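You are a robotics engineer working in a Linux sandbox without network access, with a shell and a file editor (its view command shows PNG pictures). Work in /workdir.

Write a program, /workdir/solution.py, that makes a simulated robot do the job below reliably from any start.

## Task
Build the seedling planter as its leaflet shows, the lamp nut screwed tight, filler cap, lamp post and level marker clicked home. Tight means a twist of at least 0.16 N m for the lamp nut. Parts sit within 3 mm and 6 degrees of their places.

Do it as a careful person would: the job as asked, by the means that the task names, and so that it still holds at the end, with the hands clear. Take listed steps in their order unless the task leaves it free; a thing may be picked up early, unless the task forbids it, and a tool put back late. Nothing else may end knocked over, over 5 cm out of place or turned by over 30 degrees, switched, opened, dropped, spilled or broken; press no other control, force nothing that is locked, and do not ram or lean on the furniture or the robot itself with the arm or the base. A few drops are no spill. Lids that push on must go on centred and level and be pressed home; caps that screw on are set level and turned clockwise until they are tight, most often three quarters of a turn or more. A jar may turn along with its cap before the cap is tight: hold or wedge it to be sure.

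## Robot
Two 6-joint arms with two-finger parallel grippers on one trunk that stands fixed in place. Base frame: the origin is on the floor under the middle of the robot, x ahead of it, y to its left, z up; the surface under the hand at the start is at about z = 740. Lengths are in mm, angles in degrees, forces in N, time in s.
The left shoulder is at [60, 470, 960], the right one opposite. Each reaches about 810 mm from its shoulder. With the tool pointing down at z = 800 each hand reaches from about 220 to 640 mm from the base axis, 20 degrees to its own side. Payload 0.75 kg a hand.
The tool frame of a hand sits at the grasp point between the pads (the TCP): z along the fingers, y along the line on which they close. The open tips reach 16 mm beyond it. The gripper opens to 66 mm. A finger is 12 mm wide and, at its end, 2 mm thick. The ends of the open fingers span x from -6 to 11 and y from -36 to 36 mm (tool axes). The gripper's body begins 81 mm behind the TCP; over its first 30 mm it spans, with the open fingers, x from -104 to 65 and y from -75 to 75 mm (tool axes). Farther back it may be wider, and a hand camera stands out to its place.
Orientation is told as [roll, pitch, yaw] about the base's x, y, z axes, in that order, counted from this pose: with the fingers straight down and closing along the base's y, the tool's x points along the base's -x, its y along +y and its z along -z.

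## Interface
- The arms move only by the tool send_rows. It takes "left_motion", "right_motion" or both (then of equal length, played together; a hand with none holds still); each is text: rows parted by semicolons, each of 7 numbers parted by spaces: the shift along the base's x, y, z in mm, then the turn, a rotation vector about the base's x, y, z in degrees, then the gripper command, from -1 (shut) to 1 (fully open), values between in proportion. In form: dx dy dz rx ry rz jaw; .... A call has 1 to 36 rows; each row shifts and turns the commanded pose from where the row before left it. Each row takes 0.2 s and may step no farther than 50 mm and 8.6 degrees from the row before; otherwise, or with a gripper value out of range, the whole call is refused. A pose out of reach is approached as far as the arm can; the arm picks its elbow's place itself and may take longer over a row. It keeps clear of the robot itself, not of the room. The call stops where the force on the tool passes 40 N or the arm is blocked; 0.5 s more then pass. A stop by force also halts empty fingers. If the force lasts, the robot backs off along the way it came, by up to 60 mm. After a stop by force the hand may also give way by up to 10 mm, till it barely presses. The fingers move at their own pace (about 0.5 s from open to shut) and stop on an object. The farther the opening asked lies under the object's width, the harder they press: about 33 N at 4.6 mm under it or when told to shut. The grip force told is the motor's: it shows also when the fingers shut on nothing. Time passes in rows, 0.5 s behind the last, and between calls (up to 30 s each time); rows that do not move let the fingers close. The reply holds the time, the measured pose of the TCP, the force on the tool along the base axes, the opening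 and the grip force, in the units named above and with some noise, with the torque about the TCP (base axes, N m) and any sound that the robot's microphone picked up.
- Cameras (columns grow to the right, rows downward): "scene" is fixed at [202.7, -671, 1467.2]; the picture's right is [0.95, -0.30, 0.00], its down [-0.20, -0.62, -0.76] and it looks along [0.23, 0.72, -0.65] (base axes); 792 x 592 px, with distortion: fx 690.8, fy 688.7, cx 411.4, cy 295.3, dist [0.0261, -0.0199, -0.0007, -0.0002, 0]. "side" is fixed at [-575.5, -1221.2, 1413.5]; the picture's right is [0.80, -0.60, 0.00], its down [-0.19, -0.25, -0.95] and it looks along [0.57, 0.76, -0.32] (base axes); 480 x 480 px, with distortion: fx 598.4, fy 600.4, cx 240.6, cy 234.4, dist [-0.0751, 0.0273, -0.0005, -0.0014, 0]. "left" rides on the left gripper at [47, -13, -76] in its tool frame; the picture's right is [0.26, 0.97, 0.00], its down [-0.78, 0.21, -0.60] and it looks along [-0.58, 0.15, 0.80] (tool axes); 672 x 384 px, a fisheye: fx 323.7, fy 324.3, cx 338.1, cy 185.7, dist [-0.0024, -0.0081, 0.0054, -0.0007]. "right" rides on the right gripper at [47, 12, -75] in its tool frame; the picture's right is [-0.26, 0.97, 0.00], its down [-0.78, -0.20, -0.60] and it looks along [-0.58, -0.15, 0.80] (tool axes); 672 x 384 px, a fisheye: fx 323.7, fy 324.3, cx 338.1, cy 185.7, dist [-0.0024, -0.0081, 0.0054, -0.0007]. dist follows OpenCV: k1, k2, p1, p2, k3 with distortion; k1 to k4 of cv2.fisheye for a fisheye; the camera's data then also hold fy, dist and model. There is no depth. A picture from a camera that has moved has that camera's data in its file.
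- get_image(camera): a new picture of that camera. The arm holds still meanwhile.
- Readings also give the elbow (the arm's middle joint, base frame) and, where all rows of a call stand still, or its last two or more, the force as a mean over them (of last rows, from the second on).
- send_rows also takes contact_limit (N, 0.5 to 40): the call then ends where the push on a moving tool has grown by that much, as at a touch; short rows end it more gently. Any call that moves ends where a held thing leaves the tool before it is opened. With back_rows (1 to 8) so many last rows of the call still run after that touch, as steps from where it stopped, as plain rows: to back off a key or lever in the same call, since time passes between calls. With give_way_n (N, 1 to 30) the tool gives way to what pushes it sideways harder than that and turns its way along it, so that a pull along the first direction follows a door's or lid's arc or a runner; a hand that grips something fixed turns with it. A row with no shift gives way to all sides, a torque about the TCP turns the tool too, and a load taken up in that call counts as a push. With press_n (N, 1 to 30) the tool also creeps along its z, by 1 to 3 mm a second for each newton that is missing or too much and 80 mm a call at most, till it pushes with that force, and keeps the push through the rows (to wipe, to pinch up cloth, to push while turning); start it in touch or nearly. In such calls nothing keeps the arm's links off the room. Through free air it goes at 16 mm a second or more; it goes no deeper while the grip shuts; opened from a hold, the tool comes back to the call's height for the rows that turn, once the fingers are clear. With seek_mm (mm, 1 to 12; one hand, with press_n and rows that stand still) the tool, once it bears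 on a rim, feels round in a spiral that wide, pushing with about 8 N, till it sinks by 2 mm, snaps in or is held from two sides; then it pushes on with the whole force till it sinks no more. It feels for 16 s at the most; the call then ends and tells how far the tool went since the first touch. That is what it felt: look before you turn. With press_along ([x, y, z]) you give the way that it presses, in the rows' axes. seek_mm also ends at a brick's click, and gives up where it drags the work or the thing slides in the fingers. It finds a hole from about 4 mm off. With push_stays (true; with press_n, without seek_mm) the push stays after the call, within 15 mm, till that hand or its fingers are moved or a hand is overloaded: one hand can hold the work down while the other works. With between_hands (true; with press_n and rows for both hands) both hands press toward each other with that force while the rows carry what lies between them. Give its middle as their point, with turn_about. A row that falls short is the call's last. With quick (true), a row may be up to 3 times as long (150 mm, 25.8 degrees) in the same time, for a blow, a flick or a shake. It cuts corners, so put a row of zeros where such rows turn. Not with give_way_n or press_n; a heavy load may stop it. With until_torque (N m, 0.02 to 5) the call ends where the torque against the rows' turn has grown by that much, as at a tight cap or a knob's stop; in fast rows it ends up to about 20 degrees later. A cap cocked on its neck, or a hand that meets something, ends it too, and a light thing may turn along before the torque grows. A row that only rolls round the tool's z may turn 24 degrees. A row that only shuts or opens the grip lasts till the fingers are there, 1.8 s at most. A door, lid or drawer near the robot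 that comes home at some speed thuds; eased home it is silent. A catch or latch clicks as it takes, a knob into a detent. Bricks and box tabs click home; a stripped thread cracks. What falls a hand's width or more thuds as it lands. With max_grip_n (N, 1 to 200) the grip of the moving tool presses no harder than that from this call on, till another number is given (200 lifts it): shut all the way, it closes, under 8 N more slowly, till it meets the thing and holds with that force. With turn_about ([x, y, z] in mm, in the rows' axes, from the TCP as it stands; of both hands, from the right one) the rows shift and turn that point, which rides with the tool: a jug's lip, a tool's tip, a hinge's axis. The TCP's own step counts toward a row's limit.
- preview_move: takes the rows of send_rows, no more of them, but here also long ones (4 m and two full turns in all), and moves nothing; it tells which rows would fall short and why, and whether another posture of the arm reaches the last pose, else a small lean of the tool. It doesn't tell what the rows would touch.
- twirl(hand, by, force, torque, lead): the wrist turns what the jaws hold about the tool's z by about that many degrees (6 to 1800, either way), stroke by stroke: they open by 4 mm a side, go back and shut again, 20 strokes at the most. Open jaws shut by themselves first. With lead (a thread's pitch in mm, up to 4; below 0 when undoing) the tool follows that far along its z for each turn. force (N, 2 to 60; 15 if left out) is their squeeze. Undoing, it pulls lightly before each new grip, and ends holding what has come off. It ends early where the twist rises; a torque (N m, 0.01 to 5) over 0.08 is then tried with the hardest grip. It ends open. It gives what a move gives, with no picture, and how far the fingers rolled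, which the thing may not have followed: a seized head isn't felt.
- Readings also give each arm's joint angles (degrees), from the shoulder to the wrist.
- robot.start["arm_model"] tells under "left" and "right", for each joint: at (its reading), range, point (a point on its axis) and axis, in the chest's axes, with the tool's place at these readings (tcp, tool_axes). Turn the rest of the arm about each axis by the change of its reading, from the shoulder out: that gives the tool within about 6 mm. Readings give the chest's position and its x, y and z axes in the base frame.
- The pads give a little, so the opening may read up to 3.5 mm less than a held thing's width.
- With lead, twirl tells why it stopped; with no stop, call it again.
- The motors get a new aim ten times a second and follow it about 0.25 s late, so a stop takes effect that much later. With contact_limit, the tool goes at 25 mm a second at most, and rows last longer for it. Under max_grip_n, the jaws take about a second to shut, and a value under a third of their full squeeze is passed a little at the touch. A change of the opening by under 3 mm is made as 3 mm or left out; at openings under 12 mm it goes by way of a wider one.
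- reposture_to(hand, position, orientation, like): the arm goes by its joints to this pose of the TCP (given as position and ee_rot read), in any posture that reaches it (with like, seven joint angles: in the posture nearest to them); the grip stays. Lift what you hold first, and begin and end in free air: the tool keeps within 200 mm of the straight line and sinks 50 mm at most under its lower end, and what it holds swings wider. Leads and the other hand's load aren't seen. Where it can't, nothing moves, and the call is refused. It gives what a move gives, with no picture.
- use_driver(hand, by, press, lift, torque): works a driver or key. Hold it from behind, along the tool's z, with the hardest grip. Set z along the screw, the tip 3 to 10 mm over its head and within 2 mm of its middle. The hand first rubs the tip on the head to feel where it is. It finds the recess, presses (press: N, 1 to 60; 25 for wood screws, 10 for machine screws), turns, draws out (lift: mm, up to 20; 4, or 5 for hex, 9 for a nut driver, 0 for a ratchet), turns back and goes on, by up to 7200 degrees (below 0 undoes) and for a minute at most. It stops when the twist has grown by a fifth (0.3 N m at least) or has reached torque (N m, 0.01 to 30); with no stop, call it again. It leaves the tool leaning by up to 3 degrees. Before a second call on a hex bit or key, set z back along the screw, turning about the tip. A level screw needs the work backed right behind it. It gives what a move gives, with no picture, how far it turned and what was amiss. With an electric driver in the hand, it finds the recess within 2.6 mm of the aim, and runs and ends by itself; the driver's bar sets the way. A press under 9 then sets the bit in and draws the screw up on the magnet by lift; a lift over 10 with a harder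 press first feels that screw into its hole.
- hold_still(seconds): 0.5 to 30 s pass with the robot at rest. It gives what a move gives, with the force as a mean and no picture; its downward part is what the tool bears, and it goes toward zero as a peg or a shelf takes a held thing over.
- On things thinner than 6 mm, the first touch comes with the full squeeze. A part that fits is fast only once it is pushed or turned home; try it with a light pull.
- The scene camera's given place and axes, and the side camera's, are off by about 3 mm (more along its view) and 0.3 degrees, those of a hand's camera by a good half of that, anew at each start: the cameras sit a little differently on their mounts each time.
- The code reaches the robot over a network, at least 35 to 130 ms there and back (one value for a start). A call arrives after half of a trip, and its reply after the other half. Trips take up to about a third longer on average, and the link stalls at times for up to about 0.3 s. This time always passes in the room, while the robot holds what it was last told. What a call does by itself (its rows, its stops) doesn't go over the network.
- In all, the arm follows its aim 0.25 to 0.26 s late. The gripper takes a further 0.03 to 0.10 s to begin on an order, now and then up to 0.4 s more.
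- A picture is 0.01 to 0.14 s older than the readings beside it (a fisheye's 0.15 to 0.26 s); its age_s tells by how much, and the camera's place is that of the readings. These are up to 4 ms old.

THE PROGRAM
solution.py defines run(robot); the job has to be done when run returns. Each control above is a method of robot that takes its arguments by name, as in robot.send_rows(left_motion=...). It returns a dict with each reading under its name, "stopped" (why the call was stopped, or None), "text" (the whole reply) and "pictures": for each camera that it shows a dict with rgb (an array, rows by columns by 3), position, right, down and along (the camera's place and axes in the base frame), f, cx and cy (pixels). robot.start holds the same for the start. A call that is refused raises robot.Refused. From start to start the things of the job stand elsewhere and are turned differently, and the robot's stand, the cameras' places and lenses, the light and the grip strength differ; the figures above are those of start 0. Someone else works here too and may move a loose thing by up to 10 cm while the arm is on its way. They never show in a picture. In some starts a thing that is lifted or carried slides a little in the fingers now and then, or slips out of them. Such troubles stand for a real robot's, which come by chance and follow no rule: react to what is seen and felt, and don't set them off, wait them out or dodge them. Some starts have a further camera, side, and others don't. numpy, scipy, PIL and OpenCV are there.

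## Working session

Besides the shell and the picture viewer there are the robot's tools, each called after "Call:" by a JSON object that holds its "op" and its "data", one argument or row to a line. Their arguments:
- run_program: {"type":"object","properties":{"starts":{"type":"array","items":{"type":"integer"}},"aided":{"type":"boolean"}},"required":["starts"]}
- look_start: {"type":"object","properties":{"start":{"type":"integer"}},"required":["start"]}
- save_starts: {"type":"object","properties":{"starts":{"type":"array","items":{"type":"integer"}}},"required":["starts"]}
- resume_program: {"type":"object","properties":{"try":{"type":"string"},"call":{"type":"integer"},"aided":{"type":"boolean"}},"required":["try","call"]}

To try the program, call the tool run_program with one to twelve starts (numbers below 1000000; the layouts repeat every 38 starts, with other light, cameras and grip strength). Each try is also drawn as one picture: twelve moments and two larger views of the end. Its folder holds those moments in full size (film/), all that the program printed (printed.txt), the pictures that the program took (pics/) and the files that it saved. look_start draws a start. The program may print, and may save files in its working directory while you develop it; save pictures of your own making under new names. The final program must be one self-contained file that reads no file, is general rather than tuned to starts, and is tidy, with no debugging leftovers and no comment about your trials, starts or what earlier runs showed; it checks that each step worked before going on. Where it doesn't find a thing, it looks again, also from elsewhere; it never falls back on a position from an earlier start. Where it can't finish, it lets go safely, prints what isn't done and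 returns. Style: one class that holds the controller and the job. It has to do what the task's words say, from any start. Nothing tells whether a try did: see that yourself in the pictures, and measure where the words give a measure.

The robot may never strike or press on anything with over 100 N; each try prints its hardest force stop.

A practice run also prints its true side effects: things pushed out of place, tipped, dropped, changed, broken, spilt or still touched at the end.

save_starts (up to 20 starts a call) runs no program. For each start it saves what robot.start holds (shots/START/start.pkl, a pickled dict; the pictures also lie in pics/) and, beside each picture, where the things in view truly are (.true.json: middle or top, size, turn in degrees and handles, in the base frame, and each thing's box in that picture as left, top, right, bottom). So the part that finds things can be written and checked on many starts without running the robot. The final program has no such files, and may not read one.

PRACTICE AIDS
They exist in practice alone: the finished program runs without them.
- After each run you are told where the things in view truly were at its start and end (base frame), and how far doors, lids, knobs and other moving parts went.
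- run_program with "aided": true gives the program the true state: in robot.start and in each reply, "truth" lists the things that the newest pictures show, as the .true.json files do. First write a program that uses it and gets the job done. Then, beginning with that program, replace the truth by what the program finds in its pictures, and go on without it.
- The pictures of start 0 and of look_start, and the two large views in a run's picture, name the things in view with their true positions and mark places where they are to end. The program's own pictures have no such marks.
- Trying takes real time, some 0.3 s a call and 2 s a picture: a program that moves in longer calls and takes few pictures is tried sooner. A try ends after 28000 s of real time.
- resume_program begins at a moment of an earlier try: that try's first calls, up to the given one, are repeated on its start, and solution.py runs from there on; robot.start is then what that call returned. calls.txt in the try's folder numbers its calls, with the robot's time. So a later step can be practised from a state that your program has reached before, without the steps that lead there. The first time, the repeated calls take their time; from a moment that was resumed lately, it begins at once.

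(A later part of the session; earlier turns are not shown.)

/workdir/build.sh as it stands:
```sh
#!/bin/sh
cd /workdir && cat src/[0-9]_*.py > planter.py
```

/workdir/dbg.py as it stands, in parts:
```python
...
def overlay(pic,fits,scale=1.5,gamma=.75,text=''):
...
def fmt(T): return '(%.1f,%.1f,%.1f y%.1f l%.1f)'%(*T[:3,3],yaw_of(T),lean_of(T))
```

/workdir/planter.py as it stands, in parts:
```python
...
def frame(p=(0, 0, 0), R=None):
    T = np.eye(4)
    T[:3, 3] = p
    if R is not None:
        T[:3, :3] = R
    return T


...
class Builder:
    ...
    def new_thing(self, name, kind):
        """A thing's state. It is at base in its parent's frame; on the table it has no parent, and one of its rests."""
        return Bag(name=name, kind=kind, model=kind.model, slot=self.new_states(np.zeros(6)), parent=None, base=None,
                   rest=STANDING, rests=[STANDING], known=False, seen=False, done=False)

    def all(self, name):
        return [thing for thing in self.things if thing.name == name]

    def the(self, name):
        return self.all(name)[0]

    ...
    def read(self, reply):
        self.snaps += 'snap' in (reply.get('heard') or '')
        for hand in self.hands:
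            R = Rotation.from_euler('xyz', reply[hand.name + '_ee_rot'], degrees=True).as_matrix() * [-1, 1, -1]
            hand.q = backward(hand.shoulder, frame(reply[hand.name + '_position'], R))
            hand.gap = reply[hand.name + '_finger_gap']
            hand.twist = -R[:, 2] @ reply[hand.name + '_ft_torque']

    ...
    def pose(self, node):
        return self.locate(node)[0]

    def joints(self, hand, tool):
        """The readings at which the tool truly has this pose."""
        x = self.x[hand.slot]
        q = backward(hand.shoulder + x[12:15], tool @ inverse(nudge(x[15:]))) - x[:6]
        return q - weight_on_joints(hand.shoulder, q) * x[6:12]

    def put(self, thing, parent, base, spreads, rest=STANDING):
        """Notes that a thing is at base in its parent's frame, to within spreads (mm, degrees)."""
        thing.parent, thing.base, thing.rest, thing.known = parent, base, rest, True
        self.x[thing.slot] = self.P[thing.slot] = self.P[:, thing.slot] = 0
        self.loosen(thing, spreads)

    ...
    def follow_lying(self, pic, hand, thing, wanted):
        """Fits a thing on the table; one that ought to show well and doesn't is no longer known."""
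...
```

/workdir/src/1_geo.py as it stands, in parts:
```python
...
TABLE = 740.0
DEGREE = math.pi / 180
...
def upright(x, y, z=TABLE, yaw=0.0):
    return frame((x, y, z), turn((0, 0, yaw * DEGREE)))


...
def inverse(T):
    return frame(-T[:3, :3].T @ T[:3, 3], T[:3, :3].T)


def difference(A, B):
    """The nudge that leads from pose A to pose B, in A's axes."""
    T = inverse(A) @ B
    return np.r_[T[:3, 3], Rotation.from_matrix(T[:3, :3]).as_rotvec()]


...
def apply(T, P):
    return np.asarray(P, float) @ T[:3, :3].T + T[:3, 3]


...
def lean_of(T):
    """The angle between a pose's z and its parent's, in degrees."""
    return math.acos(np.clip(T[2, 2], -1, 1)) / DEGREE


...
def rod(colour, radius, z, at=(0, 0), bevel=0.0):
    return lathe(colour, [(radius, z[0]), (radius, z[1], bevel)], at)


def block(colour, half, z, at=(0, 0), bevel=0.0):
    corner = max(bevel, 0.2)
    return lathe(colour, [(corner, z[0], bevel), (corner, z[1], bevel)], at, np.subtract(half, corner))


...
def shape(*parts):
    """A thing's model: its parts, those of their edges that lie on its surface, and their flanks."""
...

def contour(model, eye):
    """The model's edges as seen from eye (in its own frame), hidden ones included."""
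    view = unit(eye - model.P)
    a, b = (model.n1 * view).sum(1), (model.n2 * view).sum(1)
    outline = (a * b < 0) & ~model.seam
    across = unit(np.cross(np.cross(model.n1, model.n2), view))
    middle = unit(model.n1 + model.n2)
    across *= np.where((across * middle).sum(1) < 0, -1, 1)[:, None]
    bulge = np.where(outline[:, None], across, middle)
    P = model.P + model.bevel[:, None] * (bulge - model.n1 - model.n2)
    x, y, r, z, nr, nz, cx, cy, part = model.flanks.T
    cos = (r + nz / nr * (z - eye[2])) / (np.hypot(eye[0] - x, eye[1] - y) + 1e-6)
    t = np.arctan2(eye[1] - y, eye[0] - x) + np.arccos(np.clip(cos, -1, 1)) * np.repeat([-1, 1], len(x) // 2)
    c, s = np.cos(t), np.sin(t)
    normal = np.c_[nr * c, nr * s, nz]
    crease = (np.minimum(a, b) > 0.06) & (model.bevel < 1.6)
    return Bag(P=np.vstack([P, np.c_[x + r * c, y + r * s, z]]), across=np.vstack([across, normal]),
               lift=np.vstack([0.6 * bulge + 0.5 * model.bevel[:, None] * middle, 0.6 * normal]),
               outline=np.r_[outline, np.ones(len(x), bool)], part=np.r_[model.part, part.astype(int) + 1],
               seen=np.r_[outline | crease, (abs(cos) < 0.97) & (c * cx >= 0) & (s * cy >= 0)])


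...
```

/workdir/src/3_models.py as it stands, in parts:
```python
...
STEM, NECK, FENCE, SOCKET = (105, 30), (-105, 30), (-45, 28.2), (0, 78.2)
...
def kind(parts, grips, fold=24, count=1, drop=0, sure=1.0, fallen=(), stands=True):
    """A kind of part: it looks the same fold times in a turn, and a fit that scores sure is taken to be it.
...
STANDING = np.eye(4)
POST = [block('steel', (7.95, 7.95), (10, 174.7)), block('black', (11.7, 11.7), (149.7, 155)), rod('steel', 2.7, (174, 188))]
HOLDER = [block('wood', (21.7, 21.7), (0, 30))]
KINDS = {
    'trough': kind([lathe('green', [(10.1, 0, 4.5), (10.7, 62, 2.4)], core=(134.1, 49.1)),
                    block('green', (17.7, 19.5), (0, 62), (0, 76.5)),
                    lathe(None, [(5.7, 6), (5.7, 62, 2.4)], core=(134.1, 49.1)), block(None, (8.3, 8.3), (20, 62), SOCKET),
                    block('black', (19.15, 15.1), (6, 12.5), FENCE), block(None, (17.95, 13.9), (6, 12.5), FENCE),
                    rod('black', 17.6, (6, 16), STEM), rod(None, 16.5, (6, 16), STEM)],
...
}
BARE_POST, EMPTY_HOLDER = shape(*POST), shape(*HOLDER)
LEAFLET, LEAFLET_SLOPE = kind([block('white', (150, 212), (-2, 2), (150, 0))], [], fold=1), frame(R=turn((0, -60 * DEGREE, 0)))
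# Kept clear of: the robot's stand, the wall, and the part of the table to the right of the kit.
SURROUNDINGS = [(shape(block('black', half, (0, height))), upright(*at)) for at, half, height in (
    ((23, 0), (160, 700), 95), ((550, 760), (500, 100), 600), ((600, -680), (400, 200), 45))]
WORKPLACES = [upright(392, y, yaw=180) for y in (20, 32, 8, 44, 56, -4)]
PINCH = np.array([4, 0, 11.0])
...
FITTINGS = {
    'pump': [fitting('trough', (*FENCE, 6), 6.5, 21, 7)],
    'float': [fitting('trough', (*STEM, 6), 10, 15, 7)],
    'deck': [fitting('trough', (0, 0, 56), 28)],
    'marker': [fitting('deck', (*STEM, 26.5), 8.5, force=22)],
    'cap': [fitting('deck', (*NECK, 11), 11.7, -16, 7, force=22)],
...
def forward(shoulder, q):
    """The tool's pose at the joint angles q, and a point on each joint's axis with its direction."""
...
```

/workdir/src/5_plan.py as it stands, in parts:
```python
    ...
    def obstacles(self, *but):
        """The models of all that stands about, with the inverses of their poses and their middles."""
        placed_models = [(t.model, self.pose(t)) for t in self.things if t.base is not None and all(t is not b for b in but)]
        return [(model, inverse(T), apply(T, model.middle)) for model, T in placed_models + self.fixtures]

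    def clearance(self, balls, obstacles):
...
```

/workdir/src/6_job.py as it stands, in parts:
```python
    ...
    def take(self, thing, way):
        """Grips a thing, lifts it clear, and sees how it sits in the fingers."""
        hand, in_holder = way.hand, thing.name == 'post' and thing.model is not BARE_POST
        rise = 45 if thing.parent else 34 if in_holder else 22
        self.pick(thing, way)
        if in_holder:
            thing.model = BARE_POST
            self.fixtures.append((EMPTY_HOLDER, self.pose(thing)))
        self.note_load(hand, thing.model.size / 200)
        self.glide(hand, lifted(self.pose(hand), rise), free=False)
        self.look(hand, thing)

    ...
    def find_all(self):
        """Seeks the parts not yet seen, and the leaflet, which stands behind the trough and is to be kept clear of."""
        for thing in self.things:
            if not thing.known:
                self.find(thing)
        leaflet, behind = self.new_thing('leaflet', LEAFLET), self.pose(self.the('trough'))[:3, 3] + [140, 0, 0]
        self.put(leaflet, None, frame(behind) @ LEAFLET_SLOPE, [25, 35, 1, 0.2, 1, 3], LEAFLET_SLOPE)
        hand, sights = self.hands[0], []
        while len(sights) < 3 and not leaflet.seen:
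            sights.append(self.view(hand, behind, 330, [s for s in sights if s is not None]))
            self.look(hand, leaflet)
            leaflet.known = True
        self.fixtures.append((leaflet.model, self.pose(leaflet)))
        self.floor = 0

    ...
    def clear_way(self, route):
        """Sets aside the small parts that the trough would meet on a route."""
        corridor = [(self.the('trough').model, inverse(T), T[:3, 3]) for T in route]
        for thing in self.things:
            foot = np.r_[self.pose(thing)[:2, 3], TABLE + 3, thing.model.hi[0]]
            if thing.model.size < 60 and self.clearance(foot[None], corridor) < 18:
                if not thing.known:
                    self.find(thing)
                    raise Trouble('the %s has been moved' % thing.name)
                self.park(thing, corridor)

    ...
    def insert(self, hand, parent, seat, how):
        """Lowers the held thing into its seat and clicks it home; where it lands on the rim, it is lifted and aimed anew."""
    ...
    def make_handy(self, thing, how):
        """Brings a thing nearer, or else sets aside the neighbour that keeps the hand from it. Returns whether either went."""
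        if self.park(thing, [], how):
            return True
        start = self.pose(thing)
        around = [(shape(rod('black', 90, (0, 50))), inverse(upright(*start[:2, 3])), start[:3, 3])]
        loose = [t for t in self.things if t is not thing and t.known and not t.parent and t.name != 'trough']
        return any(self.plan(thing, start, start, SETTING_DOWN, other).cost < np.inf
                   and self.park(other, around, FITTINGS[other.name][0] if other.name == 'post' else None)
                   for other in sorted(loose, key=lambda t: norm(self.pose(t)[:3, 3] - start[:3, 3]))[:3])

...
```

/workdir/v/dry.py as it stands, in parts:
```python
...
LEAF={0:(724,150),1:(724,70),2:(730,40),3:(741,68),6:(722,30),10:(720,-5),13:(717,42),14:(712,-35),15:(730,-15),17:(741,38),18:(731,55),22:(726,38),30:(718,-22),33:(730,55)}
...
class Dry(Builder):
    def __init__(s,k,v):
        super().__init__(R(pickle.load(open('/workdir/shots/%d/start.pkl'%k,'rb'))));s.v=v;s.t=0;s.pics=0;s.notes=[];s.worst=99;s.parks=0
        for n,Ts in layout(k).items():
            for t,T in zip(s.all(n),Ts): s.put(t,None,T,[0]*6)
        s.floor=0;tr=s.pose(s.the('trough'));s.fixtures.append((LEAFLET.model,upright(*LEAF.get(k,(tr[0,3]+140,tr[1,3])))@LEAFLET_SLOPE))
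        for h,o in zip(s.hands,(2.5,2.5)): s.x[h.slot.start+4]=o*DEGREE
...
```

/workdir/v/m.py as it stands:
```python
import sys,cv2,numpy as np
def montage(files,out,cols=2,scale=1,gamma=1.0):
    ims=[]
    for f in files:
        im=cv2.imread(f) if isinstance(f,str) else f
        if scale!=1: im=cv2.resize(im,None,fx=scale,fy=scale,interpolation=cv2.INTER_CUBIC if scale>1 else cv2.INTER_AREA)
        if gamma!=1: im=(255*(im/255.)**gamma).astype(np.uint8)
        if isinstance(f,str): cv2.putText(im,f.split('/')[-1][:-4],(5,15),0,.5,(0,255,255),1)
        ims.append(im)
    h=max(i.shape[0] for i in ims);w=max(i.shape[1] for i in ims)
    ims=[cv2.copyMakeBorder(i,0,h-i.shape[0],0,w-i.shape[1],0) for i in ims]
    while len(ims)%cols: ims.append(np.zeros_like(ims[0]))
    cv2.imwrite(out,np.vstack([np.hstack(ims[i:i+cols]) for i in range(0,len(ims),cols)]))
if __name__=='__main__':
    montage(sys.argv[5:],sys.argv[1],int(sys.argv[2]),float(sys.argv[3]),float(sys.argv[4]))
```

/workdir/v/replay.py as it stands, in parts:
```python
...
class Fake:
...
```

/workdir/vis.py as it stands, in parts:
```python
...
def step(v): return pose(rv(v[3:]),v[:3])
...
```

```bash
cd /workdir && python - <<'E'
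s=open('src/3_models.py').read()
s=s.replace("WORKPLACES = [upright(392, y, yaw=180) for y in (20, 32, 8, 44, 56, -4)]","WORKPLACES = [upright(x, y, yaw=180) for x, y in ((392, 20), (392, 8), (384, 32), (376, 44), (370, 56))]")
s=s.replace("BARE_POST, EMPTY_HOLDER = shape(*POST), shape(*HOLDER)","BARE_POST, EMPTY_HOLDER, ELBOW_ROOM = shape(*POST), shape(*HOLDER), shape(rod('black', 90, (0, 50)))")
open('src/3_models.py','w').write(s)
s=open('src/6_job.py').read()
s=s.replace('''        """Sets aside the small parts that the trough would meet on a route."""
        corridor = [(self.the('trough').model, inverse(T), T[:3, 3]) for T in route]
        for thing in self.things:
            foot = np.r_[self.pose(thing)[:2, 3], TABLE + 3, thing.model.hi[0]]
''','''        """Sets aside the small parts that the trough would meet on a route, and the nut if the post would stand by it."""
        for thing in self.things:
            corridor = [obstacle(self.the('trough').model, T) for T in route]
            if thing.name == 'nut':
                corridor.append(obstacle(ELBOW_ROOM, route[-1] @ upright(*SOCKET, 0)))
            foot = np.r_[self.pose(thing)[:2, 3], TABLE + 3, thing.model.hi[0]]
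''')
s=s.replace("around = [(shape(rod('black', 90, (0, 50))), inverse(upright(*start[:2, 3])), start[:3, 3])]","around = [obstacle(ELBOW_ROOM, upright(*start[:2, 3]))]")
open('src/6_job.py','w').write(s)
s=open('src/5_plan.py').read()
s=s.replace('''        """The models of all that stands about, with the inverses of their poses and their middles."""
        placed_models = [(t.model, self.pose(t)) for t in self.things if t.base is not None and all(t is not b for b in but)]
        return [(model, inverse(T), apply(T, model.middle)) for model, T in placed_models + self.fixtures]
''','''        """All that stands about, but for these things."""
        return self.fixtures + [obstacle(t.model, self.pose(t)) for t in self.things
                                if t.base is not None and all(t is not b for b in but)]
''')
open('src/5_plan.py','w').write(s)
s=open('src/6_job.py').read()
s=s.replace("self.fixtures.append((EMPTY_HOLDER, self.pose(thing)))","self.fixtures.append(obstacle(EMPTY_HOLDER, self.pose(thing)))")
s=s.replace("self.fixtures.append((leaflet.model, self.pose(leaflet)))","self.fixtures.append(obstacle(leaflet.model, self.pose(leaflet)))")
open('src/6_job.py','w').write(s)
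s=open('src/3_models.py').read()
s=s.replace("SURROUNDINGS = [(shape(block('black', half, (0, height))), upright(*at)) for","SURROUNDINGS = [obstacle(shape(block('black', half, (0, height))), upright(*at)) for")
open('src/3_models.py','w').write(s)
s=open('src/1_geo.py').read()
s=s.replace('''def contour(model, eye):''','''def obstacle(model, pose):
    return model, inverse(pose), apply(pose, model.middle)


def contour(model, eye):''')
open('src/1_geo.py','w').write(s)
s=open('v/dry.py').read()
s=s.replace("s.fixtures.append((LEAFLET.model,upright(*LEAF.get(k,(tr[0,3]+140,tr[1,3])))@LEAFLET_SLOPE))","s.fixtures.append(obstacle(LEAFLET.model,upright(*LEAF.get(k,(tr[0,3]+140,tr[1,3])))@LEAFLET_SLOPE))")
open('v/dry.py','w').write(s)
E
./build.sh; OMP_NUM_THREADS=1 python v/dry.py 0 33 2>&1 | tail -22
cat > devrun.py <<'E'
"""dev wrapper: logs, overlays, checkpoints"""
import sys,os,json,pickle,time,traceback,importlib
sys.path.insert(0,'/workdir')
from dbg import *
class Rob:
    def __init__(s,robot,n=0): s.r=robot;s.start=robot.start;s.n=n;s.log=[];s.last=robot.start;s.Refused=robot.Refused;s.truth=robot.start.get('truth')
    def __getattr__(s,name):
        f=getattr(s.r,name)
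        def g(**kw):
            t=time.time();r=f(**kw);s.n+=1
            if 'time_s' in r: s.last=r
            if r.get('truth'): s.truth=r['truth']
            s.log.append(dict(n=s.n,name=name,kw=kw,r={k:v for k,v in r.items() if k!='pictures'},dt=time.time()-t,pic={c:{k:v for k,v in p.items() if k!='rgb'} for c,p in r.get('pictures',{}).items()}))
            extra=[l for l in r.get('text','').split('\n') if l and not l.startswith(('time_s','left_','right_','chest','stops so far','stopped in row')) and 'joints allow' not in l] if name!='get_image' else []
            if r.get('stopped') or extra: print('   #%d'%s.n,name,'STOP' if r.get('stopped') else '',r.get('stopped') or '',extra)
            return r
        return g
D6=np.array([1,1,1,DEGREE,DEGREE,DEGREE])
class Dev(Builder):
    verbose=2;depth=0
    def say(s,*a): print('#%d'%s.robot.n,*a,flush=True)
    def photograph(s,h): s.pic=super().photograph(h);s.fits=[];return s.pic
    def match(s,pic,h,t):
        f=super().match(pic,h,t)
        if f: s.fits.append([t.name,f,False]);f.t=t
        return f
    def absorb(s,h,t,f):
        for e in s.fits:
            if e[1] is f: e[2]=True
        super().absorb(h,t,f)
    def look(s,h,*w,**k):
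        was={id(t):s.pose(t) for t in w if t.base is not None};known=[t.known for t in s.things]
        ok=super().look(h,*w,**k);os.makedirs('ov',exist_ok=True)
        fits=[e for e in s.fits if e[2] or e[1].support>.45 or e[0] in [t.name for t in w]]
        cv2.imwrite('ov/%03d.jpg'%s.robot.n,overlay(s.pic,fits,text=str(s.robot.n)),[cv2.IMWRITE_JPEG_QUALITY,92])
        q={}
        for n,f,o in s.fits:
            if o or id(f.t) not in q: q[id(f.t)]='%.2f/%.2f/%d'%(f.support,f.contrast,f.count)
        s.say(' look',h.name[0],' '.join('%s%s[%s] d=%s'%('' if t.seen else '!',t.name,q.get(id(t),''),(difference(was[id(t)],s.pose(t))/D6).round(1) if id(t) in was and t.base is not None else '') for t in w),
              *[('+' if t.known else 'LOST ')+t.name+('(%.0f,%.0f)[%s]'%(*s.pose(t)[:2,3],q.get(id(t),''))) for t,k in zip(s.things,known) if k!=t.known])
        s.dump('ov/%03d.pkl'%s.robot.n,h=h.name)
        return ok
    def drive(s,h,path,free=True,**k):
        q0=h.q;r=super().drive(h,path,free,**k)
        e=forward(h.shoulder,h.q)[0][:3,3]-forward(h.shoulder,path[-1])[0][:3,3]
        if s.verbose>1: s.say('   drive',h.name[0],len(path),'mv',((path[-1]-q0)/DEGREE).round(1),'err',((h.q-path[-1])/DEGREE).round(2),'tcp',e.round(1),'' if free else 'C F%s gap %s'%(s.F,h.gap))
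        return r
    def grip(s,h,o): super().grip(h,o);s.say(' grip %.0f'%o,'gap',h.gap,'F',s.robot.last[h.name+'_grip_force'])
    def roll(s,h,a,**k): super().roll(h,a,**k);s.say('   roll to %.0f at %.1f twist %.2f gap %.1f z %.1f'%(a/DEGREE,h.q[5]/DEGREE,h.twist,h.gap,s.pose(h)[2,3]),h.stopped or '')
    def pick(s,t,w):
        T=s.pose(t)@w.grasp;s.say('PICK',t.name,fmt(s.pose(t)),w.hand.name,'cost %.1f tilt %.0f'%(w.cost,180-lean_of(T)),(s.joints(w.hand,T)/DEGREE).round(0));return super().pick(t,w)
    def set_down(s,h,seat,spin): s.say('SET DOWN',h.held.name,fmt(seat));return super().set_down(h,seat,spin)
    def miss(s,t,p,seat):
        m=super().miss(t,p,seat);s.say(' miss',t.name,(m/D6).round(1));return m
    def send(s,h,aims,*a,**k):
        try: return super().send(h,aims,*a,**k)
        finally:
            s.F=s.robot.last[h.name+'_contact_force'];s.Tq=s.robot.last[h.name+'_ft_torque']
    def insist(s,step,*a):
        if step.__name__!='rest': s.checkpoint('%s %s'%(step.__name__,a[0] if a else ''))
        return super().insist(step,*a)
    def dump(s,path,**k):
        class P(pickle.Pickler):
            def persistent_id(p,o): return NAMED.get(id(o))
        P(open(path,'wb')).dump(dict(n=s.robot.n,state={k:v for k,v in s.__dict__.items() if k not in('robot','pic','fits')},**k))
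    def checkpoint(s,tag):
        s.dump('ck_%03d.pkl'%s.robot.n,tag=tag);s.say('CHECKPOINT',tag,'t=%.0f'%s.robot.last['time_s'],'real %.0f'%(time.time()-T0))
    def show(s):
        print('; '.join(t.name+fmt(s.pose(t)) for t in s.things if t.base is not None))
        for h in s.hands: x=s.x[h.slot];print(h.name,'off',x[:6]/DEGREE,'sag',x[6:12]/DEGREE,'shift',x[12:15],'lag',(h.lag[:12]/DEGREE).round(2))
    def resume(s):
        steps=[(s.fetch_trough,)]*(not s.the('pump').done)
        for n,fs in FITTINGS.items(): steps+=[(s.fit_in,n,how) for how in fs[sum(t.done for t in s.all(n)):]]
        return steps+[(s.tighten,)]
OBJ={**{'k:'+n:k for n,k in KINDS.items()},**{'m:'+n:k.model for n,k in KINDS.items()},'bare':BARE_POST,'holder':EMPTY_HOLDER,'leaf':LEAFLET.model,'standing':STANDING}
NAMED={id(o):n for n,o in OBJ.items()}
def load(path):
    class U(pickle.Unpickler):
        def persistent_load(u,n): return OBJ[n]
    return U(open(path,'rb')).load()
T0=time.time()
def begin(robot,ck=None,cls=Dev):
    if ck is None: return cls(Rob(robot))
    c=load(ck);b=cls.__new__(cls);b.__dict__.update(c['state']);b.robot=Rob(robot,c['n'])
    return b
def guard(b,f):
    try: f()
    except Exception: traceback.print_exc(file=sys.stdout)
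    finally:
        b.checkpoint('end');b.show();pickle.dump(b.robot.log,open('log.pkl','wb'))
E
cat v/zz.py; cat v/replay.py
cat > solution.py <<'E'
import sys;sys.path.insert(0,'/workdir')
from devrun import *
def run(robot):
    b=begin(robot)
    guard(b,b.build)
E
```

```text
0 t=891 pics=135 cpu=21 floL0/0P capL0/0P marL0/-10P pumL0/-10P floL0/-10P capL0/-10P capL1/-20 potL1/20 pluL1/-30 domR1/-20 domR2/-30 posR2/-38
33 t=836 pics=131 cpu=18 pumL0/0P floL0/0P capL0/-10P nutR0/0P marR0/0P troR1/-10 capR1/-20 potL1/-30 pluL1/-30 domR1/-20 posR3/45P domR4/-45 posR4/-52
"""zz.py run n:name[:k] ... zoom on fitted things"""
import sys;sys.path.insert(0,'/workdir')
from v.replay import *
import v.m as M
run=glob.glob('runs/%s_*'%sys.argv[1])[0];F=Fake(run);out=[];size=int(os.environ.get('S',600))
for a in sys.argv[2:]:
    n,name,*k=a.split(':');b,h=restore(run,int(n),F)
    t=b.all(name)[int(k[0])] if k else h.held if h.held and h.held.name==name else min([t for t in b.all(name) if t.base is not None],key=lambda t:norm(b.relative(h,t)[0][:3,3]))
    pose=b.relative(h,t)[0];free=b.pic.free
    e=visible_edges(b.pic,t.model,pose,[(o.model,b.relative(h,o)[0]) for o in b.things if o.known and o is not t]);o,c=find_edges(b.pic,e,4)
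    im=zoom(b.pic,e.uv,size,float(os.environ.get('G',1.3)),extra=(e.uv+o[:,None]*e.normal)[c>.05],pad=float(os.environ.get('P',.8)));cv2.putText(im,a,(5,15),0,.5,(0,255,255));out.append(im)
    if h.held is t: print(a,fmt(b.pose(t)),'in tool',(t.base@nudge(b.x[t.slot]))[:3,3],'nudge',b.x[t.slot]/[1,1,1,DEGREE,DEGREE,DEGREE])
M.montage(out,'v/a.png',min(len(out),1800//size))
"""offline re-look: usage run call... ; uses saved state before/after"""
import sys;sys.path.insert(0,'/workdir')
from devrun import *
import glob
from PIL import Image
class Fake:
    def __init__(s,run):
        s.run=run;s.log={l['n']:l for l in pickle.load(open(run+'/log.pkl','rb'))};s.n=0
        files=sorted([f for f in glob.glob(run+'/pics/*.png') if 'left' in f or 'right' in f],key=lambda f:int(os.path.basename(f).split('_')[0]))
        calls=[n for n in sorted(s.log) if s.log[n]['name']=='get_image' and s.log[n]['kw']['camera'] in('left','right')]
        s.files=dict(zip(calls,files[-len(calls):]))
    def get_image(s,camera):
        l=s.log[s.n];p=dict(l['pic'][camera]);assert camera in s.files[s.n]
        p['rgb']=np.array(Image.open(s.files[s.n]).convert('RGB'));return {'pictures':{camera:p}}
def restore(run,n,fake=None):
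    c=pickle.load(open('%s/ov/%03d.pkl'%(run,n),'rb'));b=Dev.__new__(Dev);b.__dict__.update(c['state']);b.robot=fake or Fake(run);b.robot.n=n
    for t in b.things:
        if t.model is t.kind.model: t.model=KINDS[t.name].model
        t.kind=KINDS[t.name]
    h=[h for h in b.hands if h.name==c['h']][0];b.photograph(h)
    return b,h
def zoom(pic,uv,size=360,gain=1.5,extra=None,pad=.65):
    c=(uv.min(0)+uv.max(0))/2;h=np.ptp(uv,axis=0).max()*pad;k=size/2/h
    im=cv2.warpAffine((255*np.clip(pic.rgb[:,:,::-1]/255*gain,0,1)**.8).astype(np.uint8),np.array([[k,0,size/2-k*c[0]],[0,k,size/2-k*c[1]]]),(size,size),flags=cv2.INTER_CUBIC)
    for u in (uv-c)*k+size/2: cv2.circle(im,(int(round(u[0])),int(round(u[1]))),1,(0,0,255),-1)
    if extra is not None:
        for u in (extra-c)*k+size/2: cv2.circle(im,(int(round(u[0])),int(round(u[1]))),1,(0,255,0),-1)
    return im
```

```bash
cd /workdir && python - <<'E'
s=open('v/replay.py').read()
s=s.replace("c=pickle.load(open('%s/ov/%03d.pkl'%(run,n),'rb'))","c=load('%s/ov/%03d.pkl'%(run,n))")
s=s.replace("""    for t in b.things:
        if t.model is t.kind.model: t.model=KINDS[t.name].model
        t.kind=KINDS[t.name]
""","")
open('v/replay.py','w').write(s)
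E
```

```text
(no output)
```

Call:
{"op": "run_program", "data": {
  "starts": [3,9],
  "aided": true
}}

```text
start 3: the program ran to its end; ended at 45 s after 28 calls; force stops 0; side effects: none; picture: runs/026_start3/film.png
truly, at the start (base frame, mm): planter trough middle [564.0, 49.0, 771.0], turned -88.0 degrees; water pump middle [443.0, 155.0, 765.0], turned -123.0 degrees; level float middle [413.0, 79.0, 782.0], turned -72.0 degrees; planter deck middle [526.0, 291.0, 757.0], turned 3.0 degrees; net pot middle [397.0, 400.0, 760.0], turned -111.0 degrees; seedling plug middle [339.0, 442.0, 770.0], turned -87.0 degrees; grow dome middle [443.0, -327.0, 760.0], turned -103.0 degrees; net pot middle [516.0, 432.0, 760.0], turned -98.0 degrees; seedling plug middle [419.0, 470.0, 770.0], turned -7.0 degrees; grow dome middle [431.0, -400.0, 760.0], turned -99.0 degrees; net pot middle [602.0, 398.0, 760.0], turned -82.0 degrees; seedling plug middle [594.0, 469.0, 770.0], turned 33.0 degrees; grow dome middle [565.0, -410.0, 760.0], turned -111.0 degrees; net pot middle [784.0, 348.0, 760.0], turned -86.0 degrees; seedling plug middle [532.0, 511.0, 770.0], turned 30.0 degrees; grow dome middle [743.0, -279.0, 760.0], turned -78.0 degrees
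truly, at the end (base frame, mm): planter trough middle [564.0, 49.0, 771.0], turned -88.0 degrees; water pump middle [443.0, 155.0, 765.0], turned -123.0 degrees; level float middle [413.0, 79.0, 782.0], turned -72.0 degrees; planter deck middle [526.0, 291.0, 757.0], turned 3.0 degrees; net pot middle [397.0, 400.0, 760.0], turned -111.0 degrees; seedling plug middle [339.0, 442.0, 770.0], turned -87.0 degrees; grow dome middle [443.0, -327.0, 760.0], turned -103.0 degrees; net pot middle [516.0, 432.0, 760.0], turned -98.0 degrees; seedling plug middle [419.0, 470.0, 770.0], turned -7.0 degrees; grow dome middle [431.0, -400.0, 760.0], turned -99.0 degrees; net pot middle [602.0, 398.0, 760.0], turned -82.0 degrees; seedling plug middle [594.0, 469.0, 770.0], turned 33.0 degrees; grow dome middle [565.0, -410.0, 760.0], turned -111.0 degrees; net pot middle [784.0, 348.0, 760.0], turned -86.0 degrees; seedling plug middle [532.0, 511.0, 770.0], turned 30.0 degrees; grow dome middle [743.0, -279.0, 760.0], turned -78.0 degrees
 "/workdir/planter.py", line 1671, in build
    self.insist(*steps[0][1:])
    ~~~~~~~~~~~^^^^^^^^^^^^^^^
  File "/workdir/devrun.py", line 61, in insist
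    return super().insist(step,*a)
           ~~~~~~~~~~~~~~^^^^^^^^^
  File "/workdir/planter.py", line 1651, in insist
    return step(*arguments)
  File "/workdir/planter.py", line 1374, in find_all
    self.look(hand, leaflet)
    ~~~~~~~~~^^^^^^^^^^^^^^^
  File "/workdir/devrun.py", line 33, in look
    ok=super().look(h,*w,**k);os.makedirs('ov',exist_ok=True)
  File "/workdir/planter.py", line 1042, in look
    self.follow_lying(pic, hand, thing, True)
    ~~~~~~~~~~~~~~~~~^^^^^^^^^^^^^^^^^^^^^^^^
  File "/workdir/planter.py", line 1013, in follow_lying
    found = self.match(pic, hand, thing)
  File "/workdir/devrun.py", line 24, in match
    f=super().match(pic,h,t)
  File "/workdir/planter.py", line 988, in match
    return fit(pic, thing.model, pose, J @ self.P @ J.T, others)
  File "/workdir/planter.py", line 402, in fit
    edges = visible_edges(pic, model, pose, others)
  File "/workdir/planter.py", line 333, in visible_edges
    c = contour(model, eye)
  File "/workdir/planter.py", line 220, in contour
    x, y, r, z, nr, nz, cx, cy, part = model.flanks.T
    ^^^^^^^^^^^^^^^^^^^^^^^^^^^^^^^^
ValueError: not enough values to unpack (expected 9, got 0)
#28 CHECKPOINT end t=45 real 59
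trough(548.5,50.6,739.8 y-88.2 l0.1); deck(528.1,293.6,740.3 y2.8 l0.1); head(477.6,-253.9,740.2 y176.6 l0.0); post(691.6,-294.4,739.8 y-0.2 l0.2); pump(445.2,157.6,739.9 y57.7 l0.1); pot(603.8,401.4,740.0 y0.0 l0.1); pot(517.5,435.8,739.8 y0.0 l0.0); pot(398.0,403.3,739.9 y0.0 l0.0); pot(786.2,351.7,740.0 y0.0 l0.0); plug(339.1,445.2,740.4 y0.0 l0.0); plug(419.6,472.5,739.7 y0.0 l0.0); plug(533.1,515.7,740.2 y-0.0 l0.0); plug(595.5,474.1,740.0 y0.0 l0.0); dome(446.4,-325.8,739.9 y0.0 l0.0); dome(435.7,-401.6,740.1 y0.0 l0.0); dome(747.6,-276.9,740.0 y0.0 l0.0); dome(569.1,-409.5,739.8 y0.0 l0.0); float(415.3,81.1,740.1 y0.0 l0.0); cap(443.3,14.1,740.0 y-0.0 l0.0); nut(322.4,-237.1,740.0 y-0.0 l0.0); marker(409.0,-44.8,740.0 y-0.0 l0.0)
left off [ 0.41 -0.02 -0.09 -0.75 -0.95 -0.7 ] sag [ 0.    0.01 -0.02  0.08 -0.24  0.  ] shift [-2.59  3.23  1.29] lag [-0.08 -0.14 -0.09 -0.56 -0.26 -0.3   0.2   1.24  0.44  0.23  0.17  0.16]
right off [-0.7   0.09 -0.03  2.76  0.45  4.  ] sag [ 0.   -0.02 -0.01 -0.03 -0.03  0.  ] shift [ 6.3 -3.1  1.5] lag [-0.08 -0.15 -0.07 -0.69 -0.29 -0.3   0.11  1.06  0.39  0.2   0.18  0.15]

start 9: the program ran to its end; ended at 46 s after 28 calls; force stops 0; side effects: none; picture: runs/026_start9/film.png
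truly, at the start (base frame, mm): planter trough middle [573.0, 55.0, 771.0], turned -89.0 degrees; water pump middle [449.0, 174.0, 765.0], turned -114.0 degrees; level float middle [381.0, 10.0, 782.0], turned -91.0 degrees; planter deck middle [543.0, 297.0, 757.0], turned 3.0 degrees; net pot middle [303.0, 339.0, 760.0], turned -66.0 degrees; seedling plug middle [442.0, 516.0, 770.0], turned -89.0 degrees; grow dome middle [354.0, -363.0, 760.0], turned -99.0 degrees; net pot middle [402.0, 419.0, 760.0], turned -61.0 degrees; seedling plug middle [523.0, 492.0, 770.0], turned -77.0 degrees; grow dome middle [484.0, -409.0, 760.0], turned -82.0 degrees; net pot middle [524.0, 419.0, 760.0], turned -96.0 degrees; seedling plug middle [601.0, 480.0, 770.0], turned 3.0 degrees; grow dome middle [603.0, -373.0, 760.0], turned -71.0 degrees; net pot middle [734.0, 363.0, 760.0], turned -108.0 degrees; seedling plug middle [789.0, 445.0, 770.0], turned 55.0 degrees; grow dome middle [761.0, -356.0, 760.0], turned -71.0 degrees
truly, at the end (base frame, mm): planter trough middle [573.0, 55.0, 771.0], turned -89.0 degrees; water pump middle [449.0, 174.0, 765.0], turned -114.0 degrees; level float middle [381.0, 10.0, 782.0], turned -91.0 degrees; planter deck middle [543.0, 297.0, 757.0], turned 3.0 degrees; net pot middle [303.0, 339.0, 760.0], turned -66.0 degrees; seedling plug middle [442.0, 516.0, 770.0], turned -89.0 degrees; grow dome middle [354.0, -363.0, 760.0], turned -99.0 degrees; net pot middle [402.0, 419.0, 760.0], turned -61.0 degrees; seedling plug middle [523.0, 492.0, 770.0], turned -77.0 degrees; grow dome middle [484.0, -409.0, 760.0], turned -82.0 degrees; net pot middle [524.0, 419.0, 760.0], turned -96.0 degrees; seedling plug middle [601.0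, 480.0, 770.0], turned 3.0 degrees; grow dome middle [603.0, -373.0, 760.0], turned -71.0 degrees; net pot middle [734.0, 363.0, 760.0], turned -108.0 degrees; seedling plug middle [789.0, 445.0, 770.0], turned 55.0 degrees; grow dome middle [761.0, -356.0, 760.0], turned -71.0 degrees
/workdir/planter.py", line 1671, in build
    self.insist(*steps[0][1:])
    ~~~~~~~~~~~^^^^^^^^^^^^^^^
  File "/workdir/devrun.py", line 61, in insist
    return super().insist(step,*a)
           ~~~~~~~~~~~~~~^^^^^^^^^
  File "/workdir/planter.py", line 1651, in insist
    return step(*arguments)
  File "/workdir/planter.py", line 1374, in find_all
    self.look(hand, leaflet)
    ~~~~~~~~~^^^^^^^^^^^^^^^
  File "/workdir/devrun.py", line 33, in look
    ok=super().look(h,*w,**k);os.makedirs('ov',exist_ok=True)
  File "/workdir/planter.py", line 1042, in look
    self.follow_lying(pic, hand, thing, True)
    ~~~~~~~~~~~~~~~~~^^^^^^^^^^^^^^^^^^^^^^^^
  File "/workdir/planter.py", line 1013, in follow_lying
    found = self.match(pic, hand, thing)
  File "/workdir/devrun.py", line 24, in match
    f=super().match(pic,h,t)
  File "/workdir/planter.py", line 988, in match
    return fit(pic, thing.model, pose, J @ self.P @ J.T, others)
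  File "/workdir/planter.py", line 402, in fit
    edges = visible_edges(pic, model, pose, others)
  File "/workdir/planter.py", line 333, in visible_edges
    c = contour(model, eye)
  File "/workdir/planter.py", line 220, in contour
    x, y, r, z, nr, nz, cx, cy, part = model.flanks.T
    ^^^^^^^^^^^^^^^^^^^^^^^^^^^^^^^^
ValueError: not enough values to unpack (expected 9, got 0)
#28 CHECKPOINT end t=46 real 60
trough(552.9,44.0,740.0 y-90.0 l0.1); deck(543.9,286.8,740.2 y2.4 l0.1); head(507.0,-296.0,740.0 y178.8 l0.1); post(676.5,-309.5,739.7 y88.4 l0.2); pump(448.0,165.4,740.0 y64.7 l0.1); pot(304.6,333.0,740.1 y0.0 l0.0); pot(527.3,409.2,740.0 y-0.0 l0.0); pot(736.8,350.2,739.8 y-0.0 l0.0); pot(404.9,411.2,740.1 y0.0 l0.0); plug(606.0,469.7,740.3 y-0.0 l0.0); plug(794.5,431.1,740.1 y-0.0 l0.0); plug(526.8,482.8,740.0 y-0.0 l0.0); plug(446.3,507.8,740.0 y-0.0 l0.0); dome(345.0,-371.1,740.0 y0.0 l0.0); dome(591.8,-384.5,739.9 y0.0 l0.0); dome(473.5,-419.7,740.0 y0.0 l0.0); dome(750.1,-372.1,740.0 y-0.0 l0.0); float(376.8,2.0,740.0 y-0.0 l0.0); cap(430.8,53.9,740.0 y-0.0 l0.0); nut(545.4,-252.5,739.9 y0.0 l0.0); marker(349.9,-40.2,740.1 y-0.0 l0.0)
left off [ 1.13 -0.12 -0.26 -6.76  1.26  0.18] sag [ 0.    0.01 -0.04  0.1  -0.32  0.  ] shift [6.95 4.35 0.57] lag [-0.08 -0.15 -0.12 -0.6  -0.28 -0.3   0.07  1.09  0.34  0.15  0.14  0.22]
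right off [ 0.4   0.37 -0.35 -4.33 -0.88  0.21] sag [0.   0.01 0.01 0.17 0.19 0.  ] shift [-15.04  -0.35   1.51] lag [-0.08 -0.14 -0.09 -0.45 -0.26 -0.3   0.12  0.94  0.47  0.13  0.18  0.21]
```

```bash
cd /workdir; ls -la --time-style=full-iso runs/026_start3/printed.txt runs/026_start9/printed.txt runs/026_start3/ck_000.pkl runs/026_start9/ck_000.pkl; grep -v drive runs/026_start9/printed.txt | head -30; nproc; free -g
```

```text
-rw-r--r-- 1 agent agent 462475 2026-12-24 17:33:31.393466232 +0000 runs/026_start3/ck_000.pkl
-rw-r--r-- 1 agent agent   5033 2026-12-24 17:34:30.231290525 +0000 runs/026_start3/printed.txt
-rw-r--r-- 1 agent agent 462475 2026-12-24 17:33:31.470569697 +0000 runs/026_start9/ck_000.pkl
-rw-r--r-- 1 agent agent   5032 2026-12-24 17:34:31.304651761 +0000 runs/026_start9/printed.txt
#0 CHECKPOINT survey  t=0 real 0
#2  look l  +deck(528,283)[0.98/0.80/310] +pump(434,161)[0.98/0.86/97] +pot(289,326)[1.00/0.90/72] +float(366,-3)[0.74/0.73/100] +cap(419,50)[0.91/0.85/47] +marker(339,-45)[0.65/0.97/48]
#4  look r  +head(512,-296)[0.95/0.88/211] +post(681,-304)[0.82/0.44/197] +dome(352,-377)[0.61/0.57/74] +dome(599,-382)[0.59/0.46/74] +nut(548,-251)[0.88/0.53/48]
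#7  look r  +trough(550,43)[0.87/0.93/265] +dome(476,-422)[0.50/0.64/74]
#9  look r 
#11  look r 
#13  look r  +dome(751,-370)[0.60/0.80/52]
#15  look r 
#18  look l  +pot(523,409)[1.00/0.79/82] +plug(603,472)[0.74/0.91/90]
#20  look l  +pot(734,351)[1.00/0.84/84] +plug(793,433)[0.77/0.92/90]
#22  look l  +plug(526,483)[0.78/0.88/90]
#24  look l 
#26  look l  +pot(405,411)[0.83/0.72/52] +plug(446,508)[0.81/0.96/90]
#26 CHECKPOINT find_all  t=42 real 55
Traceback (most recent call last):
  File "/workdir/devrun.py", line 87, in guard
    try: f()
         ~^^
  File "/workdir/planter.py", line 1671, in build
    self.insist(*steps[0][1:])
    ~~~~~~~~~~~^^^^^^^^^^^^^^^
  File "/workdir/devrun.py", line 61, in insist
    return super().insist(step,*a)
           ~~~~~~~~~~~~~~^^^^^^^^^
  File "/workdir/planter.py", line 1651, in insist
    return step(*arguments)
  File "/workdir/planter.py", line 1374, in find_all
    self.look(hand, leaflet)
    ~~~~~~~~~^^^^^^^^^^^^^^^
  File "/workdir/devrun.py", line 33, in look
2
               total        used        free      shared  buff/cache   available
Mem:               3           0           3           0           0           3
Swap:              0           0           0
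```

```bash
cd /workdir && sed -i "s/block('white', (150, 212), (-2, 2), (150, 0))/block('white', (150, 212), (-4, 1), (150, 0))/" src/3_models.py && ./build.sh && cat > v/t22.py <<'E'
import sys;sys.path.insert(0,'/workdir')
from v.replay import *
import v.m as M
out=[]
for run in ('runs/026_start3','runs/026_start9'):
    F=Fake(run);b=Dev.__new__(Dev);b.__dict__.update(load(run+'/ck_028.pkl')['state']);b.robot=F;F.n=28;h=b.hands[0]
    leaflet, behind = b.new_thing('leaflet', LEAFLET), b.pose(b.the('trough'))[:3, 3] + [140, 0, 0]
    b.put(leaflet, None, frame(behind) @ LEAFLET_SLOPE, [25, 35, 1, 0.2, 1, 3], LEAFLET_SLOPE)
    pic=b.photograph(h);b.follow_lying(pic,h,leaflet,True);print(leaflet.seen,fmt(b.pose(leaflet)),[(f.support,f.contrast,f.count) for _,f,_ in b.fits])
    out.append(overlay(pic,b.fits,1.3))
M.montage(out,'v/a.png',2)
E
python v/t22.py
```

```text
True (740.4,64.7,740.6 y0.8 l60.7) [(np.float64(0.5675675675675675), np.float32(0.43401542), np.int64(111))]
True (730.3,85.1,740.9 y-0.2 l61.6) [(np.float64(0.5844155844155844), np.float32(0.39083898), np.int64(154))]
```

View /workdir/v/a.png

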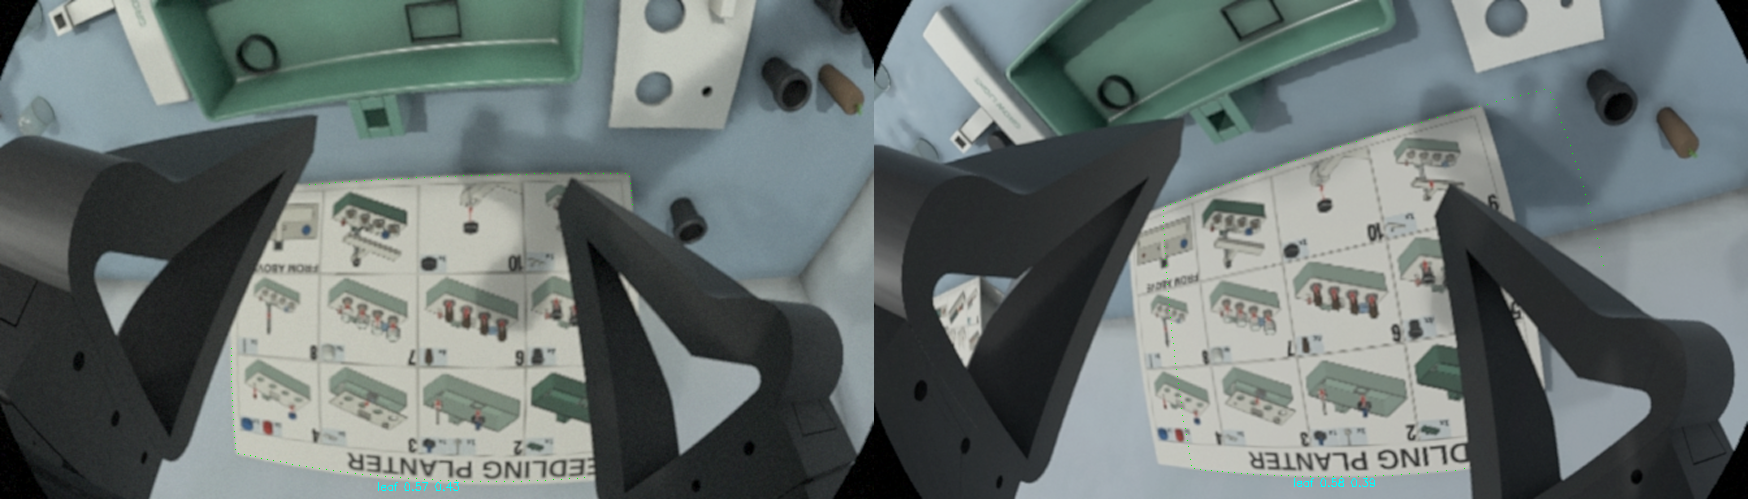

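```bash
cd /workdir && ls runs/026_start9/ov/*.jpg && python v/m.py v/a.png 4 0.45 1 runs/026_start9/ov/*.jpg
```

```text
runs/026_start9/ov/002.jpg
runs/026_start9/ov/004.jpg
runs/026_start9/ov/007.jpg
runs/026_start9/ov/009.jpg
runs/026_start9/ov/011.jpg
runs/026_start9/ov/013.jpg
runs/026_start9/ov/015.jpg
runs/026_start9/ov/018.jpg
runs/026_start9/ov/020.jpg
runs/026_start9/ov/022.jpg
runs/026_start9/ov/024.jpg
runs/026_start9/ov/026.jpg
```

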